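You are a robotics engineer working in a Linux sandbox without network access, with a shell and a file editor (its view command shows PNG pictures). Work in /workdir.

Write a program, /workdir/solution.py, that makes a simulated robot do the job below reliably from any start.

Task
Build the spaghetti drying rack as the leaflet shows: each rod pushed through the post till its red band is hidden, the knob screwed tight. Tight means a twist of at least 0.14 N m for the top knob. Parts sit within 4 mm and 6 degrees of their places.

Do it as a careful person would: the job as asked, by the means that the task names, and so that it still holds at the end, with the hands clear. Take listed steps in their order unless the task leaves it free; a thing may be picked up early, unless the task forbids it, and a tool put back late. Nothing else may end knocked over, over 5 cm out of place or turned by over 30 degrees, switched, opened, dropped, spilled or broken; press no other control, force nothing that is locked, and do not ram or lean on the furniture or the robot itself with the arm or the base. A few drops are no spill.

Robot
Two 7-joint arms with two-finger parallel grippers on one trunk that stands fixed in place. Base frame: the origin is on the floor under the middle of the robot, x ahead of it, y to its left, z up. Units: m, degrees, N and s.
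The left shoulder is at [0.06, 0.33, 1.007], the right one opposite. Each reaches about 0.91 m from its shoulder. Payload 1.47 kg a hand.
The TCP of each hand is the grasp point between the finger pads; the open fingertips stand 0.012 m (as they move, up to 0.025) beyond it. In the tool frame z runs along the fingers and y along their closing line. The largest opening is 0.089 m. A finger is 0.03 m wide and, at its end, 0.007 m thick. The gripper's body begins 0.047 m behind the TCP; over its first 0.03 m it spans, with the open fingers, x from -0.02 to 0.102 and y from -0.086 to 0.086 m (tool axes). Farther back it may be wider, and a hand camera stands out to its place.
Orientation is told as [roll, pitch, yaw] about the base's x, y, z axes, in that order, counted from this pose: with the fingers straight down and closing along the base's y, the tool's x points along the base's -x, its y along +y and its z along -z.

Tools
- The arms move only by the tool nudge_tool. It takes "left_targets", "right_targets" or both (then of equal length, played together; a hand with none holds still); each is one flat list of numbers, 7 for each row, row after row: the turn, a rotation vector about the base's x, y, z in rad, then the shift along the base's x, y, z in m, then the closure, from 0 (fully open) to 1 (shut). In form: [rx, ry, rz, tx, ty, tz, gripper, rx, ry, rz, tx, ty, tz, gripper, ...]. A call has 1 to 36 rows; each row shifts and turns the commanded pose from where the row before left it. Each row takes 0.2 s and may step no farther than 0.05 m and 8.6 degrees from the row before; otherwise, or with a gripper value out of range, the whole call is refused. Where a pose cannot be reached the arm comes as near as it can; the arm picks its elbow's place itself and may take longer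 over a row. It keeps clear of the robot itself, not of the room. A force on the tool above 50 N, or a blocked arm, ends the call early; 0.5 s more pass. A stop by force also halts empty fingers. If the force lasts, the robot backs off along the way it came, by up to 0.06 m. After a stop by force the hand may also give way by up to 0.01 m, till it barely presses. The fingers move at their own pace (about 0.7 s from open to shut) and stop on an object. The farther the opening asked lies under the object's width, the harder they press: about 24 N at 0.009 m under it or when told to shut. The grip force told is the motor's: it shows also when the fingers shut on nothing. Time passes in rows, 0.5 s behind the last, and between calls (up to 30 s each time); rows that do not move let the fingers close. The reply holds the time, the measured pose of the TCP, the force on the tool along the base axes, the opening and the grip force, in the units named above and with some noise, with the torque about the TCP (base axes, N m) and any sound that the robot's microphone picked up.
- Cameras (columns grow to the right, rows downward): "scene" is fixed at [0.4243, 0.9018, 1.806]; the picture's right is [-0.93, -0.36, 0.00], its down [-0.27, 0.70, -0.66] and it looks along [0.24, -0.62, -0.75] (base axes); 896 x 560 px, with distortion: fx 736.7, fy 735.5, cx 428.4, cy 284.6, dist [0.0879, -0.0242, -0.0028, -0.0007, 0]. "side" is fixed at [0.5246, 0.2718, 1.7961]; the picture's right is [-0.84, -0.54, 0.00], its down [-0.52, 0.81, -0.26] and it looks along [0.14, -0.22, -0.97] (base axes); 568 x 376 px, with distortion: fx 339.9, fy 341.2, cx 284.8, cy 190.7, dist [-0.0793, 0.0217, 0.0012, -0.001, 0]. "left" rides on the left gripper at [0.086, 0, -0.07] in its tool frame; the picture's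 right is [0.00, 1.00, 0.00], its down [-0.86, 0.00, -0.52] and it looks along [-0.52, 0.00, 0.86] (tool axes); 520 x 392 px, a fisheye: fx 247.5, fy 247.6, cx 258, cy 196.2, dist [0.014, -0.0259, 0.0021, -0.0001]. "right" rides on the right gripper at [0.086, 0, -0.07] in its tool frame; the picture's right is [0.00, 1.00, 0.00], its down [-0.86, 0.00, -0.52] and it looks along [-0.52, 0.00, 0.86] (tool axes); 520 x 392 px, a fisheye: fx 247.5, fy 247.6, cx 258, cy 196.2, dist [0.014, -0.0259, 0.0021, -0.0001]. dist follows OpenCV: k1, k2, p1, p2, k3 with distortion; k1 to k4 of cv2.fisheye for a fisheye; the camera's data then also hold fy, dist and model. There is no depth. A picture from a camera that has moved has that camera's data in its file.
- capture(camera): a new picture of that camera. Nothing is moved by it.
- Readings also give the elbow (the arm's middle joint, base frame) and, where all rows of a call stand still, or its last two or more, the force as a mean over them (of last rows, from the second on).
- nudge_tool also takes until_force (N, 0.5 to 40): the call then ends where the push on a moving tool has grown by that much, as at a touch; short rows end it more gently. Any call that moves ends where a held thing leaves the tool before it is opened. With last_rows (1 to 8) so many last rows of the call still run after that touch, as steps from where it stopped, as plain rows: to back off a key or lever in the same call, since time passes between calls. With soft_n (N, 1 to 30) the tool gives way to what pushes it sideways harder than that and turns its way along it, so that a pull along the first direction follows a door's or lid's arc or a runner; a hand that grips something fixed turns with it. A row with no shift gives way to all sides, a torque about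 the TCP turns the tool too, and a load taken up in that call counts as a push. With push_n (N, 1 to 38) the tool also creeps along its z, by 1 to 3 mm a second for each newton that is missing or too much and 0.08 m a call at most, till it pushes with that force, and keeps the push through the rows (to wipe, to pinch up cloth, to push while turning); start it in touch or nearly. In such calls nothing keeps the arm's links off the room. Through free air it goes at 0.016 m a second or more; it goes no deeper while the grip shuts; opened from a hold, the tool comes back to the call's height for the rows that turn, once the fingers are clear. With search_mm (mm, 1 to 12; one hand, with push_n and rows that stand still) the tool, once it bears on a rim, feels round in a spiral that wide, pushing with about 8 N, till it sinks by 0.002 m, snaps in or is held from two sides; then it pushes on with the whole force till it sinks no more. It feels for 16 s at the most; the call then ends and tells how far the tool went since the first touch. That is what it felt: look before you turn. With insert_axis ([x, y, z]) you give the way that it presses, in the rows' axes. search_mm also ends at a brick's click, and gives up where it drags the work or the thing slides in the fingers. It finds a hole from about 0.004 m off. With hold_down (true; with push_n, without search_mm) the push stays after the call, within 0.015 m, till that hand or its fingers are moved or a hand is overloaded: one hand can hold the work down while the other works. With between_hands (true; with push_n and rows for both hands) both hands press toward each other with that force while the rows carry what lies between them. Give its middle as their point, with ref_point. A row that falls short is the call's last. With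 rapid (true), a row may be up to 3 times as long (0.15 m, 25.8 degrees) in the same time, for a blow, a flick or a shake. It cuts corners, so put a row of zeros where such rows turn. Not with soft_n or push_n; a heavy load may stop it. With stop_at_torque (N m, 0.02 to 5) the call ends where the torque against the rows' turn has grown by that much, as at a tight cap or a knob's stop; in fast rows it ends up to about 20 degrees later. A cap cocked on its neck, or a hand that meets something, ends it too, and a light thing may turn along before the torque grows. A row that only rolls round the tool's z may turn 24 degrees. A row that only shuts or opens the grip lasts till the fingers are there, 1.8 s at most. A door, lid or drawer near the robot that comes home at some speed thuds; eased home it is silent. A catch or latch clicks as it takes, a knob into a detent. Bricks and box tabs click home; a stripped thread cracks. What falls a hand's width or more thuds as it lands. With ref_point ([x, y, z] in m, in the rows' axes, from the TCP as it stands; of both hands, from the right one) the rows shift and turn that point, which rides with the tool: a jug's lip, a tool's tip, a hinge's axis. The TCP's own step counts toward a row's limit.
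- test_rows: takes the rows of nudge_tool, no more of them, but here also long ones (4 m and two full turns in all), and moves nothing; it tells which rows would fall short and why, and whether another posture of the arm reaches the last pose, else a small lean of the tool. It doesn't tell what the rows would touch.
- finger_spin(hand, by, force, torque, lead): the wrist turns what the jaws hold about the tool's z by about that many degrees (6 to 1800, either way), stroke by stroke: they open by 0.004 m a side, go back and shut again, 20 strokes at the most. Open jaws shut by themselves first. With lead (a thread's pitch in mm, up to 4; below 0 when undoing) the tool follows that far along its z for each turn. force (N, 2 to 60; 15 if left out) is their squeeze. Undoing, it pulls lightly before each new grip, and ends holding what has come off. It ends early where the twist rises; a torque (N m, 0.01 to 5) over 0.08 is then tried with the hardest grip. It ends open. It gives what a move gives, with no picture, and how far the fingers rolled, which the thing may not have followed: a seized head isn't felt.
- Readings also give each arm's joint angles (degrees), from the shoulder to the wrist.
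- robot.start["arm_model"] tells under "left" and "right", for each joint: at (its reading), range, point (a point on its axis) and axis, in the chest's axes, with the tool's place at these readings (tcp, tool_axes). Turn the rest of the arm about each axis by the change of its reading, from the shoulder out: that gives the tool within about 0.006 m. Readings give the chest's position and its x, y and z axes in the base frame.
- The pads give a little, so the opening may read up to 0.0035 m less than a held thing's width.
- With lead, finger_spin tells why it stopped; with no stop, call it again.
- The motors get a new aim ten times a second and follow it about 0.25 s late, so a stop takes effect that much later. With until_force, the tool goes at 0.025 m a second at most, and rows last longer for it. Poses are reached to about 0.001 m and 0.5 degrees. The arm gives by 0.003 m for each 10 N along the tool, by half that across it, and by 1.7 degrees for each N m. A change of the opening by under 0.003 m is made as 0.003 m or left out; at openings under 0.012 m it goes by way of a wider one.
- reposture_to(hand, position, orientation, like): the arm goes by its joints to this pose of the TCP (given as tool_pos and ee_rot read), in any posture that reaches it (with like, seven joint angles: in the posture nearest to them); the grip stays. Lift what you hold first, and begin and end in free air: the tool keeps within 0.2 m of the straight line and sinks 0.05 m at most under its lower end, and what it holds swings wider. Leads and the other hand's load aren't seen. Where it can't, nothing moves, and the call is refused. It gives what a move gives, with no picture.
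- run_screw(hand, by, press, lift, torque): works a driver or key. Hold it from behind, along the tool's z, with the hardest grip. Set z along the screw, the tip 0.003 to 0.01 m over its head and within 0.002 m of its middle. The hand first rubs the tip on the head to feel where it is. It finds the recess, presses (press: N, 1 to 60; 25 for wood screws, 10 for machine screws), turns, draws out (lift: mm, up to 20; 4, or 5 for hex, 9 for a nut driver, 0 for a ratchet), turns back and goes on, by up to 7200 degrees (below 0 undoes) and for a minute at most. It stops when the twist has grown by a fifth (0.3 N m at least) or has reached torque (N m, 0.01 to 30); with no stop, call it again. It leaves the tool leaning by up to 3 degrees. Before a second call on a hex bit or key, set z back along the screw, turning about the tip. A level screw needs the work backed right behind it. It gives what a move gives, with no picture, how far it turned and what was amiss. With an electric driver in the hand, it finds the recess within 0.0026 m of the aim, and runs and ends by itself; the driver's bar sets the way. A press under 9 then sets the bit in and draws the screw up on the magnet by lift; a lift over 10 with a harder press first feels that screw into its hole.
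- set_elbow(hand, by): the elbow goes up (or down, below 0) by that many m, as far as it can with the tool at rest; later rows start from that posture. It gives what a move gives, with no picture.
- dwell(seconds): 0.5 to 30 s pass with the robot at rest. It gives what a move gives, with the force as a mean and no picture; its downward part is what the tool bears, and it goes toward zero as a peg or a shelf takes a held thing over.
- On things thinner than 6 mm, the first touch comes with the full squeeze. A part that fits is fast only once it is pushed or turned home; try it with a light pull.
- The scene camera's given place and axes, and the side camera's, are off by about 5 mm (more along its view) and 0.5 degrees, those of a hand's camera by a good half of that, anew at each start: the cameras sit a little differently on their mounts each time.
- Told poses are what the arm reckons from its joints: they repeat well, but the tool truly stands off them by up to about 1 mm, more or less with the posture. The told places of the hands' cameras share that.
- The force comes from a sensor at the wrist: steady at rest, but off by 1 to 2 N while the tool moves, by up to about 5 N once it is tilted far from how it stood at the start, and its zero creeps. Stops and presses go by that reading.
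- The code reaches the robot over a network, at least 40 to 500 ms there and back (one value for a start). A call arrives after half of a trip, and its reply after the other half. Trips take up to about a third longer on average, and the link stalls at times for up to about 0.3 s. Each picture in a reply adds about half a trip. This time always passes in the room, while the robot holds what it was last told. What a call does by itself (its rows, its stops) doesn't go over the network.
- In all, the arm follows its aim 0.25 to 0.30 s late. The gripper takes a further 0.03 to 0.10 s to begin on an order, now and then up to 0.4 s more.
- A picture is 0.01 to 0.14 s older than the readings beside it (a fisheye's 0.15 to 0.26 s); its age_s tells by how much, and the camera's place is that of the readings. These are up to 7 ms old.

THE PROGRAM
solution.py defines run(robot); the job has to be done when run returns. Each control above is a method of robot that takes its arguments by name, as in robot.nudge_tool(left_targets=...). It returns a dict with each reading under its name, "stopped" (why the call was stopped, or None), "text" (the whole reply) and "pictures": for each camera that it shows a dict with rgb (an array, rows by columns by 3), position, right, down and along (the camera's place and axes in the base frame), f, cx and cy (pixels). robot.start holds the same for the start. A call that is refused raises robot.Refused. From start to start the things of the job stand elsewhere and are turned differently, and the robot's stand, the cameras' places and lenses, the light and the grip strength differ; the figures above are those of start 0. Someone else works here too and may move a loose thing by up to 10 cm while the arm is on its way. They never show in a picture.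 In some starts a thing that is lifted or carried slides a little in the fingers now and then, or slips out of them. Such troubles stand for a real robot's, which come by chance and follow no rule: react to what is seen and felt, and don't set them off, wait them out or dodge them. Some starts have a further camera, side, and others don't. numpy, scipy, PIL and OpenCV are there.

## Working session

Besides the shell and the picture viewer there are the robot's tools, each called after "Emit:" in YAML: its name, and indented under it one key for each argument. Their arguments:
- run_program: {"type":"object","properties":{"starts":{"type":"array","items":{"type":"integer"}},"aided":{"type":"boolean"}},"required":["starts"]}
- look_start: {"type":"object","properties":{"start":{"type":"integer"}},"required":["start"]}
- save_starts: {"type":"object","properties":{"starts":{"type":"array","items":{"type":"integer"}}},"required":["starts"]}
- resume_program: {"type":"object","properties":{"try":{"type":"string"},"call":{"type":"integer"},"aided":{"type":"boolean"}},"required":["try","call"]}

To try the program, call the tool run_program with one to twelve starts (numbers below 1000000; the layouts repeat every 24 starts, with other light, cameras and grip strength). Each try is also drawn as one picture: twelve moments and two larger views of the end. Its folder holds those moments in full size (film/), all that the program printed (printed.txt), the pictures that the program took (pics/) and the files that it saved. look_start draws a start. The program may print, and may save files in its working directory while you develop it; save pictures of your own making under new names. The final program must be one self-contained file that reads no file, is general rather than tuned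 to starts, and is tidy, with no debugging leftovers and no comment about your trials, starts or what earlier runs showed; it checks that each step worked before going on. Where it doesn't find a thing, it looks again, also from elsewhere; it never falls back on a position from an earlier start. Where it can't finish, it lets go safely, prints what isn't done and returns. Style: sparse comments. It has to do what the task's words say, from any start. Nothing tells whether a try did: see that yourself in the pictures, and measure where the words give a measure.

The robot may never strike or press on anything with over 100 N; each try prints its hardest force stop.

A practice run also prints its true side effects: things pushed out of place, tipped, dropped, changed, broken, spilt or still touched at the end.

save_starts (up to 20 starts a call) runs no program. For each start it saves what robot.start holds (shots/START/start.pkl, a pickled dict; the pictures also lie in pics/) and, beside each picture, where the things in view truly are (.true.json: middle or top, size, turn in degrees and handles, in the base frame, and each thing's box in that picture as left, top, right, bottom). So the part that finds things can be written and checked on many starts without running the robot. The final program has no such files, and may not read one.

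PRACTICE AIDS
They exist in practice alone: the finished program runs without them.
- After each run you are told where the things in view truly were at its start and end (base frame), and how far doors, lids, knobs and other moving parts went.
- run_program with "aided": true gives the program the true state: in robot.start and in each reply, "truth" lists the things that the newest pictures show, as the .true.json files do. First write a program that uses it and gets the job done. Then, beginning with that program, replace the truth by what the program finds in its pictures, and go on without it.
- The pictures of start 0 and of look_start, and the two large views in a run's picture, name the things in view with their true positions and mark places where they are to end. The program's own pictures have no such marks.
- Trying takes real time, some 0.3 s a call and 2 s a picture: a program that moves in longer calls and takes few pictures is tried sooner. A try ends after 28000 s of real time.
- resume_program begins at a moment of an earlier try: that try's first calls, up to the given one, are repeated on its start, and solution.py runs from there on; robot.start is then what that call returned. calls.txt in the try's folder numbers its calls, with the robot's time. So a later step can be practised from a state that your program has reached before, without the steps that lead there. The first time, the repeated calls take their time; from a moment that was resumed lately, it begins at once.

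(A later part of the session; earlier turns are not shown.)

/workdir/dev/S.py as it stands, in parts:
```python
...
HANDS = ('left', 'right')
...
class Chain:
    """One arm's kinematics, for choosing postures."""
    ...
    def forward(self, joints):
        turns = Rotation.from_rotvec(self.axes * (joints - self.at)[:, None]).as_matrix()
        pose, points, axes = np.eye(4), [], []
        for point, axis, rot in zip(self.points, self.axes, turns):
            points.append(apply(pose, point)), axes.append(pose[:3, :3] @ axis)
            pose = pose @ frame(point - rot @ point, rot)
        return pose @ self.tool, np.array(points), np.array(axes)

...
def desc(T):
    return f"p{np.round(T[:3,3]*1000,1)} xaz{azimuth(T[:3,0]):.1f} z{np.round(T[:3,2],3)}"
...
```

View /workdir/dev/v/a.png

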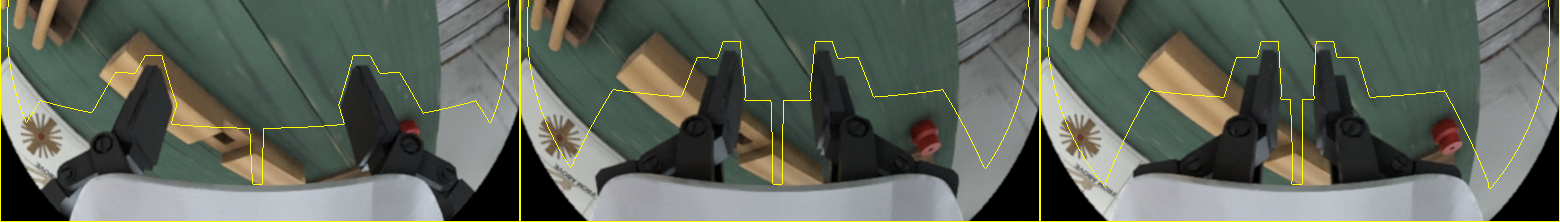

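```bash
cd /workdir && ls -la . src dev && cat src/a_geom.py src/b_shapes.py
```

```text
.:
total 64
drwxr-xr-x  8 agent agent  4096 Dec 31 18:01 .
drwxr-xr-x 22 root  root   4096 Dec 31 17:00 ..
drwxr-xr-x  3 agent agent  4096 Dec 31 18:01 dev
drwxr-xr-x  2 agent agent  4096 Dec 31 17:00 pics
drwxr-xr-x  7 agent agent  4096 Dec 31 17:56 runs
drwxr-xr-x 42 agent agent  4096 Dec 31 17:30 shots
-rw-r--r--  1 agent agent 27206 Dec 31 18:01 solution.py
drwxr-xr-x  2 agent agent  4096 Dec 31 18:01 src
drwxr-xr-x  3 agent agent  4096 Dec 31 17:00 start0

dev:
total 88
drwxr-xr-x 3 agent agent  4096 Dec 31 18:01 .
drwxr-xr-x 8 agent agent  4096 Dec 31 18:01 ..
-rw-r--r-- 1 agent agent 28441 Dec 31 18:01 S.py
-rw-r--r-- 1 agent agent  1723 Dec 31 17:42 base.py
-rw-r--r-- 1 agent agent  1315 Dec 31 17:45 cam.py
-rw-r--r-- 1 agent agent   762 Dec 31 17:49 crop.py
-rw-r--r-- 1 agent agent  1235 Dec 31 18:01 devtail.py
-rw-r--r-- 1 agent agent   999 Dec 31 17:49 kin.py
-rw-r--r-- 1 agent agent  8416 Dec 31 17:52 meas.py
-rwxr-xr-x 1 agent agent   155 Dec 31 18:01 mk.sh
-rw-r--r-- 1 agent agent   437 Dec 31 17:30 mont.py
-rw-r--r-- 1 agent agent   638 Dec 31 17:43 show.py
-rw-r--r-- 1 agent agent   402 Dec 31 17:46 truth.py
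drwxr-xr-x 2 agent agent  4096 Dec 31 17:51 v

src:
total 40
drwxr-xr-x 2 agent agent 4096 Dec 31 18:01 .
drwxr-xr-x 8 agent agent 4096 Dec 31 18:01 ..
-rw-r--r-- 1 agent agent 2957 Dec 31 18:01 a_geom.py
-rw-r--r-- 1 agent agent 9357 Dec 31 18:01 b_shapes.py
-rw-r--r-- 1 agent agent 7537 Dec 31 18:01 c_fit.py
-rw-r--r-- 1 agent agent 7355 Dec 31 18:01 e_arm.py
"""Builds the spaghetti drying rack in the leaflet's order: feet, post, rods from the bottom up, knob."""
import cv2
import numpy as np
from numpy.linalg import inv, norm
from scipy.spatial.transform import Rotation

FOOT_L, FOOT_W, FOOT_H = 0.26, 0.046, 0.028
NOTCH_W, MORTISE_L, MORTISE_W = 0.047, 0.023, 0.015
POST_R, POST_H, STUD_H = 0.018, 0.281, 0.014
TENON_L, TENON_W, TENON_H = 0.022, 0.014, 0.0265
HOLE_R, HOLE_0, HOLE_PITCH, RODS = 0.007, 0.0976, 0.0209, 9
ROD_R, ROD_L, BAND_L = 0.006, 0.26, 0.03
KNOB_R, NECK_R, BORE_R, KNOB_H, HEAD_Z = 0.0168, 0.013, 0.003, 0.037, 0.021
EX, EY, EZ = np.eye(3)


class Failed(Exception):
    """A step did not work."""


# ---------------------------------------------------------------- geometry

def unit(v):
    v = np.asarray(v, float)
    return v / np.maximum(norm(v, axis=-1, keepdims=True), 1e-12)


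def frame(p=(0, 0, 0), rot=None):
    pose = np.eye(4)
    pose[:3, 3] = p
    if rot is not None:
        pose[:3, :3] = rot
    return pose


def shift(x=0.0, y=0.0, z=0.0):
    return frame((x, y, z))


def turn(axis, degrees, about=(0, 0, 0)):
    rot = Rotation.from_rotvec(unit(axis) * np.radians(degrees)).as_matrix()
    return frame(about - rot @ np.asarray(about, float), rot)


def twist(v):
    return frame(v[:3], Rotation.from_rotvec(v[3:]).as_matrix())


def untwist(pose):
    return np.r_[pose[:3, 3], Rotation.from_matrix(pose[:3, :3]).as_rotvec()]


def apply(pose, points):
    return np.asarray(points, float) @ pose[:3, :3].T + pose[:3, 3]


def step_between(a, b):
    """Shift and rotation vector, both in base axes, from pose a to pose b."""
    return np.r_[b[:3, 3] - a[:3, 3], Rotation.from_matrix(b[:3, :3] @ a[:3, :3].T).as_rotvec()]


def stepped(pose, step):
    return frame(pose[:3, 3] + step[:3], Rotation.from_rotvec(step[3:]).as_matrix() @ pose[:3, :3])


def wrap(degrees, period=360.0):
    return (degrees + period / 2) % period - period / 2


def azimuth(v):
    return float(np.degrees(np.arctan2(v[1], v[0])))


def bearing(degrees):
    return np.array([np.cos(np.radians(degrees)), np.sin(np.radians(degrees)), 0.0])


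def angle(a, b):
    return float(np.degrees(np.arccos(np.clip(unit(a) @ unit(b), -1, 1))))


def upright(p, yaw):
    return frame(p) @ turn(EZ, yaw)


def lying(p, yaw):
    """Frame with z level along yaw and y up."""
    return upright(p, yaw) @ frame(rot=np.array([EY, EZ, EX]).T)


def hand_at(p, heading, tilt=0.0, depth=0.0):
    """Tool pose with the camera towards heading, the fingers tilted that way, and p depth beyond the TCP."""
    return upright(p, heading) @ turn(EY, -tilt) @ turn(EX, 180) @ shift(z=-depth)


def tip_reach(width):
    """How far the fingertips stand beyond the TCP."""
    return np.sqrt(0.055 ** 2 - (width / 2 - 0.009) ** 2) - 0.030


def hole_frame(k):
    """Hole k in the post's frame; z runs through the hole and y up the post."""
    return lying((0, 0, HOLE_0 + k * HOLE_PITCH), -80 + 20 * k)


# ---------------------------------------------------------------- part outlines
# An outline holds rows of: point, tangent, direction off the part, and colour weights that fall in that direction.

WOOD, RED, PALE, ANY = (1, 0, -1), (1, -1.4, 0.4), (0.3, 0.5, 0.2), (0, 0, 0)


def outline(points, tangents, outward, colour, keep):
    columns = [np.broadcast_to(np.asarray(c, float), points.shape) for c in (points, tangents, outward, colour)]
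    return np.hstack(columns)[keep]


def corner_edge(points, tangents, n1, n2, eye, colour=WOOD, crease=ANY):
    """The visible part of a convex edge between faces with normals n1 and n2."""
    sight = unit(eye - points)
    f1, f2 = (sight * n1).sum(1), (sight * n2).sum(1)
    front, back = np.maximum(f1, f2), np.minimum(f1, f2)
    keep = (front > 0.12) & ((back < 0.01) | (back > 0.17))
    outward = np.where((back < 0.01)[:, None], np.add(n1, n2), n2)
    return outline(points, tangents, outward, np.where((back < 0.01)[:, None], colour, crease), keep)


def straight_edge(a, b, n1, n2, eye, n, **colours):
    a, b = np.asarray(a, float), np.asarray(b, float)
    return corner_edge(np.linspace(a, b, n + 2)[1:-1], unit(b - a), n1, n2, eye, **colours)


def circle(r, z, n):
    t = np.arange(n) * 2 * np.pi / n
    radial = np.c_[np.cos(t), np.sin(t), 0 * t]
    return radial * r + z * EZ, np.cross(EZ, radial), radial


def rim(r, z, side, eye, n, **colours):
    points, tangents, radial = circle(r, z, n)
    return corner_edge(points, tangents, side * EZ, radial, eye, **colours)


def flanks(r, heights, eye, colour=WOOD):
    half = np.degrees(np.arccos(min(r / max(norm(eye[:2]), 1e-9), 1)))
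    sides = [bearing(azimuth(eye) + s * half) for s in (-1, 1)]
    keep = np.full(len(heights), half > 30)
    return np.vstack([outline(r * side + np.outer(heights, EZ), EZ, side, colour, keep) for side in sides])


def mortise(x, y, z, eye):
    dark = dict(colour=PALE, crease=PALE)
    edges = []
    for s in (-1, 1):
        edges.append(straight_edge((s * x, -y, z), (s * x, y, z), EZ, -s * EX, eye, 8, **dark))
        edges.append(straight_edge((-x, s * y, z), (x, s * y, z), EZ, -s * EY, eye, 8, **dark))
    return np.vstack(edges)


def bar_edges(inner, eye):
    x, y, z = FOOT_L / 2, FOOT_W / 2, FOOT_H
    edges = []
    for s in (-1, 1):
        edges.append(straight_edge((s * x, -y, z), (s * x, y, z), EZ, s * EX, eye, 10, crease=PALE))
        for t in (-1, 1):
            edges.append(straight_edge((s * inner, t * y, z), (s * x, t * y, z), EZ, t * EY, eye, 16, crease=PALE))
            edges.append(straight_edge((s * x, t * y, 0.006), (s * x, t * y, z), s * EX, t * EY, eye, 3))
    return np.vstack(edges)


def box(centre, half, pose=np.eye(4)):
    return pose @ frame(centre), np.asarray(half, float)


def round_bar(r, z0, z1):
    return [box((0, 0, (z0 + z1) / 2), (0.82 * r, 0.5 * r, (z1 - z0) / 2), turn(EZ, a)) for a in (0, 60, 120)]


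class LowerFoot:
    """Origin under its middle, x along it."""
    name = 'lower foot'
    solids = [box((s * 0.077, 0, 0.014), (0.052, 0.022, 0.013)) for s in (-1, 1)]

    def edges(self, eye):
        x, y, z = NOTCH_W / 2, FOOT_W / 2, FOOT_H / 2
        edges = [bar_edges(x, eye), mortise(MORTISE_L / 2, MORTISE_W / 2, z, eye)]
        for s in (-1, 1):
            edges.append(straight_edge((s * x, -y, 2 * z), (s * x, y, 2 * z), EZ, -s * EX, eye, 10,
                                       colour=PALE, crease=PALE))
            if eye[1] * s < y:
                edges.append(straight_edge((-x, s * y, z), (x, s * y, z), EZ, s * EY, eye, 8))
        return np.vstack(edges)


class UpperFoot:
    name = 'upper foot'
    solids = [box((0, 0, 0.014), (0.129, 0.022, 0.013))]

    def edges(self, eye):
        return np.vstack([bar_edges(0.0, eye), mortise(MORTISE_W / 2, MORTISE_L / 2, FOOT_H, eye)])


class Cross:
    """Both feet joined, in the lower foot's frame."""
    name = 'feet'
    solids = [box((0, 0, 0.014), (0.129, 0.022, 0.013), turn(EZ, a)) for a in (0, 90)]

    def edges(self, eye):
        across = turn(EZ, 90)
        return np.vstack([bar_edges(FOOT_W / 2, eye), moved(bar_edges(FOOT_W / 2, apply(inv(across), eye)), across),
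                          mortise(MORTISE_L / 2, MORTISE_W / 2, FOOT_H, eye)])


class Post:
    """Origin at the shoulder, z towards the stud, x along the tenon's long side."""
    name = 'post'
    solids = round_bar(POST_R, 0.001, POST_H - 0.001)

    def __init__(self, filled=0, seated=False):
        self.filled, self.seated = filled, seated

    def edges(self, eye):
        edges = [flanks(POST_R, np.linspace(0.008, POST_H - 0.004, 44), eye), rim(POST_R, POST_H, 1, eye, 28)]
        t = np.arange(16) * np.pi / 8
        x, y = HOLE_R * np.cos(t), HOLE_R * np.sin(t)
        mouth = np.c_[x, y, np.sqrt(POST_R ** 2 - x ** 2)]
        tangents = unit(np.roll(mouth, -1, 0) - np.roll(mouth, 1, 0))
        normals = unit(mouth * (1, 0, 1))
        for k in range(self.filled, RODS):
            pose = hole_frame(k)
            if pose[:3, 2] @ eye < 0:
                pose = pose @ turn(EY, 180)
            facing = (unit(apply(inv(pose), eye) - mouth) * normals).sum(1) > 0.3
            edges.append(moved(outline(mouth, tangents, (0, 0, POST_R) - mouth, PALE, facing), pose))
        if not self.seated:
            edges.append(rim(POST_R, 0, -1, eye, 28))
            x, y, z = TENON_L / 2, TENON_W / 2, 0.0005 - TENON_H
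            for s in (-1, 1):
                edges.append(straight_edge((-x, s * (y - 0.0005), z), (x, s * (y - 0.0005), z), -EZ, s * EY, eye, 8))
                edges.append(straight_edge((s * (x - 0.0005), -y, z), (s * (x - 0.0005), y, z), -EZ, s * EX, eye, 5))
                edges += [straight_edge((s * x, t * y, z), (s * x, t * y, 0), s * EX, t * EY, eye, 8) for t in (-1, 1)]
        return np.vstack(edges)


class Rod:
    """Origin in its middle, z along it."""
    name = 'rod'
    solids = round_bar(ROD_R, 0.002 - ROD_L / 2, ROD_L / 2 - 0.002)

    def edges(self, eye):
        heights = np.linspace(0.02, ROD_L / 2 - 0.004, 18)
        edges = [flanks(ROD_R, np.r_[-heights, heights], eye), flanks(ROD_R, np.linspace(-0.01, 0.01, 4), eye, RED)]
        for s in (-1, 1):
            points, tangents, radial = circle(ROD_R, s * BAND_L / 2, 24)
            edges.append(outline(points, tangents, s * EZ, RED, (unit(eye - points) * radial).sum(1) > 0.3))
            edges.append(self.end(s, eye))
        return np.vstack(edges)

    @staticmethod
    def end(s, eye):
        """The silhouette of a chamfered end."""
        sight = unit(eye - s * ROD_L / 2 * EZ)
        cone = abs(sight[2]) < 0.7
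        points, tangents, radial = circle(ROD_R - 0.0017 * cone, s * (ROD_L / 2 - 0.0017 * (not cone)), 24)
        lean = radial @ unit(sight * (1, 1, 0))
        return outline(points, tangents, s * EZ, WOOD, (lean if s * sight[2] < 0 else -lean) > 0.6)


class Knob:
    """Origin at the bore's mouth, z towards the head."""
    name = 'knob'
    solids = round_bar(NECK_R, 0.001, HEAD_Z) + round_bar(KNOB_R, HEAD_Z, KNOB_H - 0.002)

    def edges(self, eye):
        points, tangents, radial = circle(KNOB_R, HEAD_Z, 32)
        shoulder = corner_edge(points, tangents, unit(radial - EZ), radial, eye, colour=RED)
        points, tangents, radial = circle(BORE_R, 0, 12)
        return np.vstack([flanks(NECK_R, np.linspace(0.002, 0.015, 8), eye, RED),
                          flanks(KNOB_R, np.linspace(HEAD_Z + 0.002, KNOB_H - 0.003, 8), eye, RED),
                          rim(NECK_R, 0, -1, eye, 32, colour=RED), rim(KNOB_R, KNOB_H - 0.0005, 1, eye, 32, colour=RED),
                          shoulder, outline(points, tangents, -radial, RED, unit(eye - points)[:, 2] < -0.4)])


class Rack:
    """Several parts that move as one, each given with its pose."""
    name = 'rack'

    def __init__(self, parts):
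        self.parts = parts
        self.solids = [(pose @ at, half) for shape, pose in parts for at, half in shape.solids]

    def edges(self, eye):
        return np.vstack([moved(shape.edges(apply(inv(pose), eye)), pose) for shape, pose in self.parts])


def moved(edges, pose):
    rot = pose[:3, :3].T
    return np.hstack([apply(pose, edges[:, :3]), edges[:, 3:6] @ rot, edges[:, 6:9] @ rot, edges[:, 9:]])


def gripper_solids(width):
    tip, y = tip_reach(width), width / 2
    solids = [box((0, 0, -0.11), (0.024, 0.055, 0.063)), box((0, 0, -0.2), (0.045, 0.045, 0.11))]
    for s in (-1, 1):
        solids += [box((0, s * (y + 0.0045), tip - 0.02), (0.0175, 0.0045, 0.022)),
                   box((0, s * (y + 0.009), tip - 0.032), (0.019, 0.009, 0.019)),
                   box((0, s * (y / 2 + 0.026), tip - 0.06), (0.02, y / 2 + 0.024, 0.022))]
    return solids


def hidden(points, eye, solids):
    """Which points lie behind one of the boxes, seen from the eye."""
    if not len(solids) or not len(points):
        return np.zeros(len(points), bool)
    poses, halves = np.array([s[0] for s in solids]), np.array([s[1] for s in solids])[:, None]
    origin = ((eye - poses[:, :3, 3])[:, None] @ poses[:, :3, :3])
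    sight = (points - eye) @ poses[:, :3, :3] + 1e-12
    a, b = (-halves - origin) / sight, (halves - origin) / sight
    enter, leave = np.minimum(a, b).max(2), np.maximum(a, b).min(2)
    return ((enter < leave) & (enter < 0.995) & (leave > 0)).any(0)
```

```bash
cd /workdir && cat src/c_fit.py src/e_arm.py dev/mk.sh dev/devtail.py
```

```text
# ---------------------------------------------------------------- pictures and model fitting

class Body:
    """A shape with its pose: in the base frame, or in the tool frame of the hand that holds it."""

    def __init__(self, shape, pose, hand=None):
        self.shape, self.pose, self.hand = shape, pose, hand
        self.score, self.seen, self.spread = 0.0, 0, np.ones(6)

    def world(self, tools):
        return self.pose if self.hand is None else tools[self.hand] @ self.pose

    @property
    def at(self):
        return self.pose[:3, 3]


class View:
    def __init__(self, camera, picture, tools, widths, mounts):
        self.camera, self.tools, self.widths, self.mounts = camera, tools, widths, mounts
        self.rgb = np.ascontiguousarray(picture['rgb'][..., :3])
        self.focal = np.array([picture['f'], picture.get('fy', picture['f'])])
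        self.centre = np.array([picture['cx'], picture['cy']])
        self.dist = np.r_[picture.get('dist', []), np.zeros(5)]
        self.fisheye = picture.get('model') == 'fisheye'
        axes = np.array([picture['right'], picture['down'], picture['along']]).T
        self.told = frame(picture['position'], Rotation.from_matrix(axes).as_matrix())
        self.solids = [(tools[h] @ at, half) for h in tools for at, half in gripper_solids(widths[h])]
        self.solids += [box((0.07, 0, -0.075), (0.035, 0.025, 0.028), tools[h]) for h in tools if h != camera]
        self.image = self.rgb.astype(np.float32) * np.float32(170 / max(np.percentile(self.rgb[..., 0], 92), 60))

    @property
    def pose(self):
        return self.told @ twist(self.mounts.get(self.camera, np.zeros(6)))

    def lens(self, points):
        x, y, z = np.moveaxis(points, -1, 0)
        k = self.dist
        if self.fisheye:
            r = np.maximum(np.hypot(x, y), 1e-9)
            t = np.arctan2(r, z)
            t2 = np.minimum(t * t, 2.0)
            s = t * (1 + t2 * (k[0] + t2 * (k[1] + t2 * (k[2] + t2 * k[3])))) / r
            u, v = x * s, y * s
        else:
            x, y = x / np.maximum(z, 1e-3), y / np.maximum(z, 1e-3)
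            r2 = np.minimum(x * x + y * y, 2.0)
            s = 1 + r2 * (k[0] + r2 * (k[1] + r2 * k[4]))
            u = x * s + 2 * k[2] * x * y + k[3] * (r2 + 2 * x * x)
            v = y * s + k[2] * (r2 + 2 * y * y) + 2 * k[3] * x * y
        return np.stack([u, v], -1) * self.focal + self.centre

    def project(self, points):
        return self.lens(apply(inv(self.pose), points))

    def inside(self, px, margin=4):
        size = np.array(self.rgb.shape[1::-1])
        ok = ((px > margin) & (px < size - 1 - margin)).all(-1)
        return ok & (norm(px - self.centre, axis=-1) < 0.49 * size[0] - margin) if self.fisheye else ok

    def sample(self, px):
        px = px.astype(np.float32)
        return cv2.remap(self.image, px[..., 0], px[..., 1], cv2.INTER_CUBIC, borderMode=cv2.BORDER_REPLICATE)

    def edge_offsets(self, px, normal, colour, reach):
        """Offset along each normal to the best edge of the expected kind, and that edge's strength."""
        s = np.arange(-reach - 2, reach + 2.01, 0.5)
        line = px[:, None] + s[:, None] * normal[:, None]
        along = normal[:, None, ::-1] * (-1, 1)
        profile = sum(self.sample(line + o * along) for o in (-1, 0, 1)) / 3
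        slope, s = profile[:, 3:] - profile[:, :-3], (s[3:] + s[:-3]) / 2
        size = norm(slope, axis=2)
        falls = (slope * colour[:, None]).sum(2) <= -0.04 * size * norm(colour, axis=1)[:, None]
        peaks = (size[:, 1:-1] >= size[:, 2:]) & (size[:, 1:-1] >= size[:, :-2]) & falls[:, 1:-1]
        merit = np.sqrt(size[:, 1:-1]) * peaks * np.exp(-0.5 * (s[1:-1] / reach) ** 2)
        rows, best = np.arange(len(px)), merit.argmax(1) + 1
        a, b, c = size[rows, best - 1], size[rows, best], size[rows, best + 1]
        offset = s[best] + np.clip(0.25 * (a - c) / np.minimum(a - 2 * b + c, -1e-6), -0.25, 0.25)
        return offset, b * (merit.max(1) > 0)


def measure(view, body, scene, reach):
    """Pixel errors of the body's visible edges, their weights, and their slopes for body and camera twists."""
    world, camera = body.world(view.tools), view.pose
    local = inv(camera) @ world
    edges = body.shape.edges(inv(local)[:3, 3])
    edges = edges[view.inside(view.lens(apply(local, edges[:, :3])))]
    solids = view.solids + [(b.world(view.tools) @ at, half) for b in scene for at, half in b.shape.solids]
    edges = edges[~hidden(apply(world, edges[:, :3]), camera[:3, 3], solids)]
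    if not len(edges):
        return np.zeros(0), np.zeros(0), np.zeros((0, 6)), np.zeros((0, 6))
    seen = moved(edges, local)
    points = seen[:, :3]
    px = view.lens(points)
    slopes = np.stack([(view.lens(points + 1e-5 * e) - px) / 1e-5 for e in np.eye(3)], -1)
    normal = unit(np.einsum('nij,nj->ni', slopes, seen[:, 3:6]))[:, ::-1] * (-1, 1)
    normal *= np.where(np.einsum('ni,nij,nj->n', normal, slopes, seen[:, 6:9]) < 0, -1, 1)[:, None]
    offset, strength = view.edge_offsets(px, normal, edges[:, 9:], reach)
    gradient = np.einsum('ni,nij->nj', normal, slopes)
    own = gradient @ local[:3, :3]
    return (offset, np.clip((strength - 5) / 15, 0, 1), np.hstack([own, np.cross(edges[:, :3], own)]),
            -np.hstack([gradient, np.cross(points, gradient)]))


def give(mm, degrees):
    """How far a fit may move a body along and about its own axes."""
    return np.r_[np.broadcast_to(mm, 3) * 1e-3, np.radians(np.broadcast_to(degrees, 3))]


MOUNT_GIVE = give(2.5, 0.3)


def fit(views, bodies, gives, others=(), reaches=(6, 4, 2.5, 1.5), calibrate=None):
    """Fits the bodies' poses, and optionally one camera's mount, to the edges in the views."""
    sigma = np.concatenate(list(gives) + [MOUNT_GIVE])
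    first, scene = [b.pose for b in bodies], list(bodies) + list(others)
    mounts = views[0].mounts
    for reach in reaches:
        errors, weights, rows, owner = [], [], [], []
        for i, body in enumerate(bodies):
            for view in views:
                error, weight, own, camera = measure(view, body, scene, reach)
                row = np.zeros((len(error), len(sigma)))
                row[:, 6 * i:6 * i + 6] = own
                row[:, -6:] = camera * (view.camera == calibrate)
                errors.append(error), weights.append(weight), rows.append(row), owner.append(np.full(len(error), i))
        error, weight, owner, slopes = map(np.concatenate, (errors, weights, owner, rows))
        state = np.concatenate([untwist(inv(a) @ b.pose) for a, b in zip(first, bodies)]
                               + [mounts.get(calibrate, np.zeros(6))])
        change = np.zeros(len(sigma))
        for scale in (1.0, 0.7, 0.5, 0.35, 0.35):
            w = weight / (1 + ((error - slopes @ change) / (scale * reach)) ** 2) ** 2
            information = slopes.T @ (w[:, None] * slopes) + np.diag(sigma ** -2.0)
            change = np.linalg.solve(information, slopes.T @ (w * error) - state / sigma ** 2)
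        for i, body in enumerate(bodies):
            body.pose = body.pose @ twist(change[6 * i:6 * i + 6])
        if calibrate:
            mounts[calibrate] = mounts.get(calibrate, np.zeros(6)) + change[-6:]
    good = np.sqrt(weight) * np.exp(-0.5 * ((error - slopes @ change) / 0.9) ** 2)
    spread = np.sqrt(np.diag(inv(information)))
    for i, body in enumerate(bodies):
        body.seen = int((owner == i).sum())
        body.score = float(good[owner == i].sum() / max(body.seen, 20))
        body.spread = spread[6 * i:6 * i + 6]


# ---------------------------------------------------------------- arms

HANDS = ('left', 'right')
FINGERS_DOWN = np.diag([-1.0, 1.0, -1.0])
OPEN = 0.089


class Chain:
    """One arm's kinematics, for choosing postures."""

    def __init__(self, start, hand):
        model = start['arm_model'][hand]
        chest = frame(start['chest position'], Rotation.from_matrix(np.array(start['chest axes']).T).as_matrix())
        self.at, self.limits = np.radians(model['at']), np.radians(model['range'])
        self.points, self.axes = apply(chest, model['point']), unit(np.array(model['axis']) @ chest[:3, :3].T)
        self.tool = chest @ frame(model['tcp'], Rotation.from_matrix(np.array(model['tool_axes']).T).as_matrix())
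        self.shoulder = self.points[0]

    def forward(self, joints):
        turns = Rotation.from_rotvec(self.axes * (joints - self.at)[:, None]).as_matrix()
        pose, points, axes = np.eye(4), [], []
        for point, axis, rot in zip(self.points, self.axes, turns):
            points.append(apply(pose, point)), axes.append(pose[:3, :3] @ axis)
            pose = pose @ frame(point - rot @ point, rot)
        return pose @ self.tool, np.array(points), np.array(axes)

    def descend(self, goal, joints, rounds=60):
        joints = np.array(joints, float)
        for _ in range(rounds):
            tool, points, axes = self.forward(joints)
            error = step_between(tool, goal) * (1, 1, 1, 0.3, 0.3, 0.3)
            slopes = np.vstack([np.cross(axes, tool[:3, 3] - points).T, 0.3 * axes.T])
            inverse = slopes.T @ inv(slopes @ slopes.T + 1e-4 * np.eye(6))
            relax = -joints * (0, 0, 0.4, 0, 0.02, 0, 0)
            change = inverse @ error + relax - inverse @ (slopes @ relax)
            joints = np.clip(joints + change * min(1, 0.3 / max(abs(change).max(), 1e-9)),
                             self.limits[:, 0] + 0.05, self.limits[:, 1] - 0.05)
            if abs(change).max() < 2e-3:
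                break
        return joints if norm(error) < 0.002 else None

    def posture(self, goal):
        """An elbow-up posture for the goal, or None."""
        wrist = apply(goal, (0, 0, -0.247)) - self.shoulder
        sign = self.axes[0, 2]
        facing = np.radians(azimuth(wrist))
        level = hand_at((0, 0, 0), azimuth(wrist), angle(goal[:3, 2], -EZ))
        roll = np.arctan2(level[:3, 1] @ goal[:3, 0], level[:3, 0] @ goal[:3, 0])
        for side in (0.0, 1.2, -1.2):
            joints = self.descend(goal, (sign * facing, 0.4, 0, 1.6, side, 0.9, np.clip(roll - side, -2.9, 2.9)))
            if joints is not None and abs(joints[4]) < 2.4:
                return joints
        return None


class Arms:
    """Moves the hands and takes pictures."""

    def __init__(self, robot):
        self.robot, self.reading, self.mounts = robot, dict(robot.start), {}
        self.chains = {h: Chain(robot.start, h) for h in HANDS}
        self.aim = {h: self.tool(h) for h in HANDS}
        self.closure = {h: 0.0 for h in HANDS}
        self.stopped, self.text = None, ''

    def tool(self, hand):
        rot = Rotation.from_euler('xyz', self.reading[hand + '_ee_rot'], degrees=True).as_matrix()
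        return frame(self.reading[hand + '_tool_pos'], rot @ FINGERS_DOWN)

    def tools(self):
        return {h: self.tool(h) for h in HANDS}

    def width(self, hand):
        return self.reading[hand + '_width']

    def force(self, hand):
        return np.array(self.reading[hand + '_contact_force'])

    def call(self, control, **arguments):
        reply = getattr(self.robot, control)(**arguments)
        self.reading.update(reply)
        self.stopped, self.text = reply.get('stopped'), reply.get('text', '')
        return reply

    def look(self, camera):
        picture = self.robot.capture(camera=camera)['pictures'][camera]
        return View(camera, picture, self.tools(), {h: self.width(h) for h in HANDS}, self.mounts)

    def play(self, hand, poses, **options):
        """Sends poses as rows; False if the call ended early."""
        for i in range(0, len(poses), 36):
            rows = []
            for pose in poses[i:i + 36]:
                step = step_between(self.aim[hand], pose)
                rows += [*step[3:], *step[:3], self.closure[hand]]
                self.aim[hand] = pose
            self.call('nudge_tool', **{hand + '_targets': [float(x) for x in rows]}, **options)
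            if self.stopped or 'out of reach' in self.text or 'push_n' in options:
                self.aim[hand] = self.tool(hand)
            if self.stopped or 'out of reach' in self.text:
                return False
        return True

    def move(self, hand, *goals, speed=0.2, rest=2, **options):
        """Straight lines through the goals, easing in and out; False if stopped on the way."""
        poses, last = [], self.aim[hand]
        for goal in goals:
            step = step_between(last, goal)
            n = int(np.ceil(1.5 * max(norm(step[:3]) / (0.2 * speed), np.degrees(norm(step[3:])) / 8.4, 1e-3)))
            t = np.arange(1, n + 1) / n
            poses += [stepped(last, step * s) for s in t * t * (3 - 2 * t)]
            last = goal
        return self.play(hand, poses + [last] * rest, **options)

    def go(self, hand, *goals, speed=0.2):
        """A move through free air that has to arrive."""
        if not self.move(hand, *goals, speed=speed):
            raise Failed(f'the {hand} hand was stopped on its way')
        miss = step_between(self.tool(hand), goals[-1])
        if (norm(miss[:3]) > 0.002 or norm(miss[3:]) > 0.012) and norm(self.force(hand)) < 6:
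            self.aim[hand] = self.tool(hand)
            self.move(hand, goals[-1], speed=speed)

    def home_in(self, hand, goal, point=(0, 0, 0), within=0.0004, free=None):
        """Works round the arm's dead band until a point of the tool frame is at its place."""
        for _ in range(8):
            miss = apply(goal, point) - apply(self.tool(hand), point)
            if free is not None:
                miss -= free * (miss @ free)
            if norm(miss) < within:
                break
            aim = frame(0.6 * miss) @ self.aim[hand]
            away = frame(0.003 * (-goal[:3, 2] if free is None else -free)) @ aim
            self.play(hand, [away, aim, aim, aim])

    def feel(self, hand, way, force, step=0.004):
        """Moves along way until a touch; True if there was one."""
        n = int(np.ceil(norm(way) / step))
        poses = [frame(np.asarray(way) * i / n) @ self.aim[hand] for i in range(1, n + 1)]
        return not self.play(hand, poses, until_force=force)

    def grip(self, hand, width=0.0):
        self.closure[hand] = float(np.clip(1 - width / OPEN, 0, 1))
        self.play(hand, [self.aim[hand]])
        return self.width(hand)

    def repose(self, hand, goal):
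        """Goes to the goal by the joints, in an elbow-up posture."""
        joints = self.chains[hand].posture(goal)
        if joints is None:
            raise Failed(f'the {hand} hand cannot reach there')
        angles = Rotation.from_matrix(goal[:3, :3] @ FINGERS_DOWN).as_euler('xyz', degrees=True)
        self.call('reposture_to', hand=hand, position=goal[:3, 3].tolist(), orientation=angles.tolist(),
                  like=np.degrees(joints).tolist())
        self.aim[hand] = self.tool(hand) if self.stopped else goal

#!/bin/sh
# mk.sh [extra files]: builds solution.py from src + extras
cd /workdir; cat src/*.py "$@" > solution.py; cat src/*.py dev/devtail.py > dev/S.py

# ======== dev helpers
import pickle, time, os
np.set_printoptions(precision=4, suppress=True, linewidth=170)
def draw(view, bodies, name, others=(), sc=2):
    im = cv2.resize(view.rgb[:, :, ::-1], None, fx=sc, fy=sc, interpolation=cv2.INTER_CUBIC)
    cam = view.pose
    solids = view.solids + [(b.world(view.tools) @ at, half) for b in list(bodies)+list(others) for at, half in b.shape.solids]
    for b in bodies:
        w = b.world(view.tools); e = b.shape.edges(apply(inv(w), cam[:3, 3])); P = apply(w, e[:, :3]); h = hidden(P, cam[:3, 3], solids)
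        for u, hh in zip(view.project(P), h):
            if not hh and abs(u).max()<3000: cv2.circle(im, tuple(np.round(u * sc + (sc-1)/2).astype(int)), 1, (255, 255, 0), -1)
    if name: cv2.imwrite(name, im)
    return im
def desc(T):
    return f"p{np.round(T[:3,3]*1000,1)} xaz{azimuth(T[:3,0]):.1f} z{np.round(T[:3,2],3)}"
def st(A,h,t=''):
    r=A.reading; print(f"{t} t{r['time_s']} {r[h+'_tool_pos']} {r[h+'_ee_rot']} F{r[h+'_contact_force']} T{r[h+'_wrist_torque']} w{r[h+'_width']} g{r[h+'_gripper_force']}", A.stopped or '', [l for l in A.text.split('\n') if not l.startswith(('left_','right_','chest','time_s')) and 'joints allow' not in l and l!=A.stopped] or '')
```

```bash
cd /workdir && ls runs/* | head -60 && cat dev/truth.py dev/show.py dev/crop.py dev/base.py && ls dev/v | head -40
```

```text
runs/003_start0:
calls.txt
film
film.png
leaf0_right.pkl
leaf1_right.pkl
leaf2_right.pkl
part0_left.pkl
part1_left.pkl
part2_left.pkl
part3_left.pkl
part4_left.pkl
part5_left.pkl
pics
printed.txt
rods_right.pkl
solution.py

runs/004_start4:
calls.txt
film
film.png
leaf0_left.pkl
leaf1_left.pkl
leaf2_left.pkl
leaf3_left.pkl
leaf4_left.pkl
leaf5_left.pkl
leaf6_left.pkl
leafr0_right.pkl
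leafr1_right.pkl
leafr2_right.pkl
pics
printed.txt
solution.py

runs/005_start24:
calls.txt
film
film.png
g0.3_right.pkl
g0.6_right.pkl
g0.8_right.pkl
g0_right.pkl
g1_right.pkl
k0_left.pkl
k1_left.pkl
lf0_left.pkl
lf1_left.pkl
lf2_left.pkl
lf3_left.pkl
lf4_left.pkl
p0_left.pkl
p1_left.pkl
p2_left.pkl
p3_left.pkl
p4_left.pkl
p5_left.pkl
p6_left.pkl
p7_left.pkl
import json,pickle,numpy as np
def S(i): return pickle.load(open(f'/workdir/shots/{i}/start.pkl','rb'))
def T(i):
    d=S(i); out={}
    for c in d['pictures']:
        for t in json.load(open(f'/workdir/shots/{i}/pics/000_{c}.true.json'))['things']:
            if 'centre' in t: out[(t['name'],tuple(t['centre']))]=t
    r={}
    for (k,_),t in out.items(): r.setdefault(k,[]).append(t)
    return r
import sys,pickle,cv2,numpy as np
out=sys.argv[1]; sc=float(sys.argv[2]); nc=int(sys.argv[3]); ims=[]
for f in sys.argv[4:]:
    if f.endswith('.pkl'): im=pickle.load(open(f,'rb'))['pic']['rgb'][:,:,::-1]
    else: im=cv2.imread(f)
    im=cv2.resize(im,None,fx=sc,fy=sc,interpolation=cv2.INTER_CUBIC)
    cv2.putText(im,f.split('/')[-1],(5,18),0,.6,(0,255,255),1); ims.append(im)
H=max(i.shape[0] for i in ims);W=max(i.shape[1] for i in ims)
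ims=[cv2.copyMakeBorder(i,0,H-i.shape[0],0,W-i.shape[1],0) for i in ims]
while len(ims)%nc: ims.append(ims[0]*0)
cv2.imwrite(out,np.vstack([np.hstack(ims[k:k+nc]) for k in range(0,len(ims),nc)]))
import sys,pickle,cv2,numpy as np
# crop.py out scale ncols file:x:y:w:h ...
out=sys.argv[1]; sc=float(sys.argv[2]); nc=int(sys.argv[3]); ims=[]
for a in sys.argv[4:]:
    f,x,y,w,h=a.split(':'); x,y,w,h=map(int,(x,y,w,h))
    im=pickle.load(open(f,'rb'))['pic']['rgb'][:,:,::-1] if f.endswith('.pkl') else cv2.imread(f)
    im=im[y:y+h,x:x+w].astype(float); im=np.clip(im/np.percentile(im,99.5),0,1)**.8*255
    ims.append(cv2.resize(im.astype(np.uint8),None,fx=sc,fy=sc,interpolation=cv2.INTER_CUBIC))
H=max(i.shape[0] for i in ims);W=max(i.shape[1] for i in ims)
ims=[cv2.copyMakeBorder(i,0,H-i.shape[0],0,W-i.shape[1],0) for i in ims]
while len(ims)%nc: ims.append(ims[0]*0)
cv2.imwrite(out,np.vstack([np.hstack(ims[k:k+nc]) for k in range(0,len(ims),nc)]))
import numpy as np, cv2, pickle
from scipy.spatial.transform import Rotation as Rot
R0=np.diag([-1.,1.,-1.])
def rpy(r,p,y): return Rot.from_euler('xyz',[r,p,y],degrees=True).as_matrix()@R0
class Bot:
    def __init__(s,robot):
        s.r=robot; s.last=robot.start; s.g={'left':0.,'right':0.}; s.n=0
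        s.cmd={h:s.pose(h) for h in s.g}
    def pose(s,h): return np.array(s.last[h+'_tool_pos'],float), rpy(*s.last[h+'_ee_rot'])
    def move(s,h,p=None,R=None,g=None,step=0.04,ang=8,**kw):
        p0,Ra=s.pose(h)
        p=p0 if p is None else np.array(p,float); R=Ra if R is None else R
        if g is not None: s.g[h]=g
        rv=Rot.from_matrix(R@Ra.T).as_rotvec()
        n=int(max(1,np.ceil(np.linalg.norm(p-p0)/step),np.ceil(np.degrees(np.linalg.norm(rv))/ang)))
        row=list(rv/n)+list((p-p0)/n)+[s.g[h]]
        while n>0:
            k=min(n,36); n-=k
            s.last=s.r.nudge_tool(**{h+'_targets':[float(x) for x in row*k]},**kw)
            if s.last['stopped']: print('STOP',s.last['stopped']); break
        return s.last
    def shot(s,cam,name=None):
        o=s.r.capture(camera=cam); pic=o['pictures'][cam]; s.n+=1
        pickle.dump(dict(pic=pic,truth=o.get('truth'),state={k:v for k,v in s.last.items() if k!='pictures'}),open(f'{name or s.n}_{cam}.pkl','wb'))
        return pic
def cam_pose(c,look,up):
    """tool pose that puts the camera at c looking at look with picture-up near up"""
    a=np.array(look,float)-c; a/=np.linalg.norm(a)
    d=-np.array(up,float); d-=a*(d@a); d/=np.linalg.norm(d); r=np.cross(d,a)
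    C=np.array([[0,1,0],[-.855,0,-.5184],[-.5184,0,.855]]).T
    R=np.array([r,d,a]).T@C.T
    R=Rot.from_matrix(R).as_matrix()
    return np.array(c)-R@[.086,0,-.07],R
a.png
b.png
f_k0_left.png
f_k1_left.png
f_lf0_left.png
f_lf1_left.png
f_lf2_left.png
f_lf3_left.png
f_lf4_left.png
f_p4_left.png
f_p5_left.png
f_p6_left.png
f_p7_left.png
f_p8_left.png
f_r0_right.png
f_r1_right.png
f_r3_right.png
f_r4_right.png
f_uf0_left.png
f_uf1_left.png
f_uf2_left.png
m0.png
m12.png
m18.png
m6.png
```

View /workdir/start0/pics/000_scene.png

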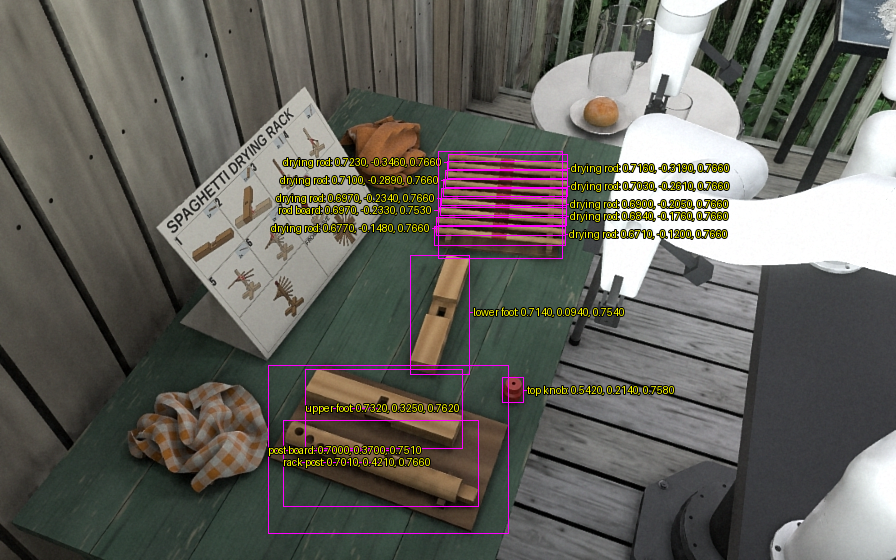

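```bash
cd /workdir && ls runs/005_start24/*.pkl | xargs -n1 basename | tr '\n' ' ' && cat > dev/t1.py <<'EOF'
import sys; sys.path.insert(0,'/workdir/dev')
from S import *
from truth import S as ST, T
d=ST(0)
for h in HANDS:
    c=Chain(d,h); print(h,np.degrees(c.limits).round(), c.axes.round(2), np.degrees(c.at))
    for q in ([0,.4,0,1.6,0,.9,0],[0,.4,0,1.6,0,.9,1.0],[.5,.4,0,1.6,0,.9,0]):
        print(desc(c.forward(np.array(q))[0]))
EOF
sh dev/mk.sh; python3 dev/t1.py
```

```text
g0.3_right.pkl g0.6_right.pkl g0.8_right.pkl g0_right.pkl g1_right.pkl k0_left.pkl k1_left.pkl lf0_left.pkl lf1_left.pkl lf2_left.pkl lf3_left.pkl lf4_left.pkl p0_left.pkl p1_left.pkl p2_left.pkl p3_left.pkl p4_left.pkl p5_left.pkl p6_left.pkl p7_left.pkl p8_left.pkl r0_right.pkl r1_right.pkl r2_right.pkl r3_right.pkl r4_right.pkl uf0_left.pkl uf1_left.pkl uf2_left.pkl left [[-175.  175.]
 [-116.  118.]
 [-175.  175.]
 [  -3.  181.]
 [-175.  175.]
 [ -95.  178.]
 [-175.  175.]] [[ 0.    0.   -1.  ]
 [ 0.63  0.78  0.  ]
 [ 0.23 -0.18 -0.96]
 [ 0.42  0.91 -0.07]
 [-0.85  0.42  0.31]
 [ 0.44  0.9   0.  ]
 [-0.    0.    1.  ]] [  38.89  -16.85  -14.92  124.37   -4.5    71.97 -154.02]
p[699.1 329.7 962.8] xaz-0.0 z[ 0.239  0.    -0.971]
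p[699.1 329.6 962.9] xaz58.0 z[ 0.239  0.    -0.971]
p[620.8  23.3 962.8] xaz-28.7 z[ 0.21  -0.115 -0.971]
right [[-175.  175.]
 [-116.  118.]
 [-175.  175.]
 [  -3.  181.]
 [-175.  175.]
 [ -95.  178.]
 [-175.  175.]] [[ 0.    0.    1.  ]
 [-0.99 -0.15  0.  ]
 [ 0.1  -0.66  0.75]
 [-0.61  0.55  0.57]
 [ 0.67  0.74  0.01]
 [-0.74  0.67 -0.  ]
 [ 0.    0.   -1.  ]] [  98.71  -41.53  -58.5   114.12  -34.49   90.46 -132.43]
p[ 699.  -330.4  962.9] xaz-0.0 z[ 0.239 -0.    -0.971]
p[ 699.1 -330.4  962.9] xaz-58.1 z[ 0.239 -0.    -0.971]
p[620.9 -23.9 962.9] xaz28.6 z[ 0.21   0.115 -0.971]
```

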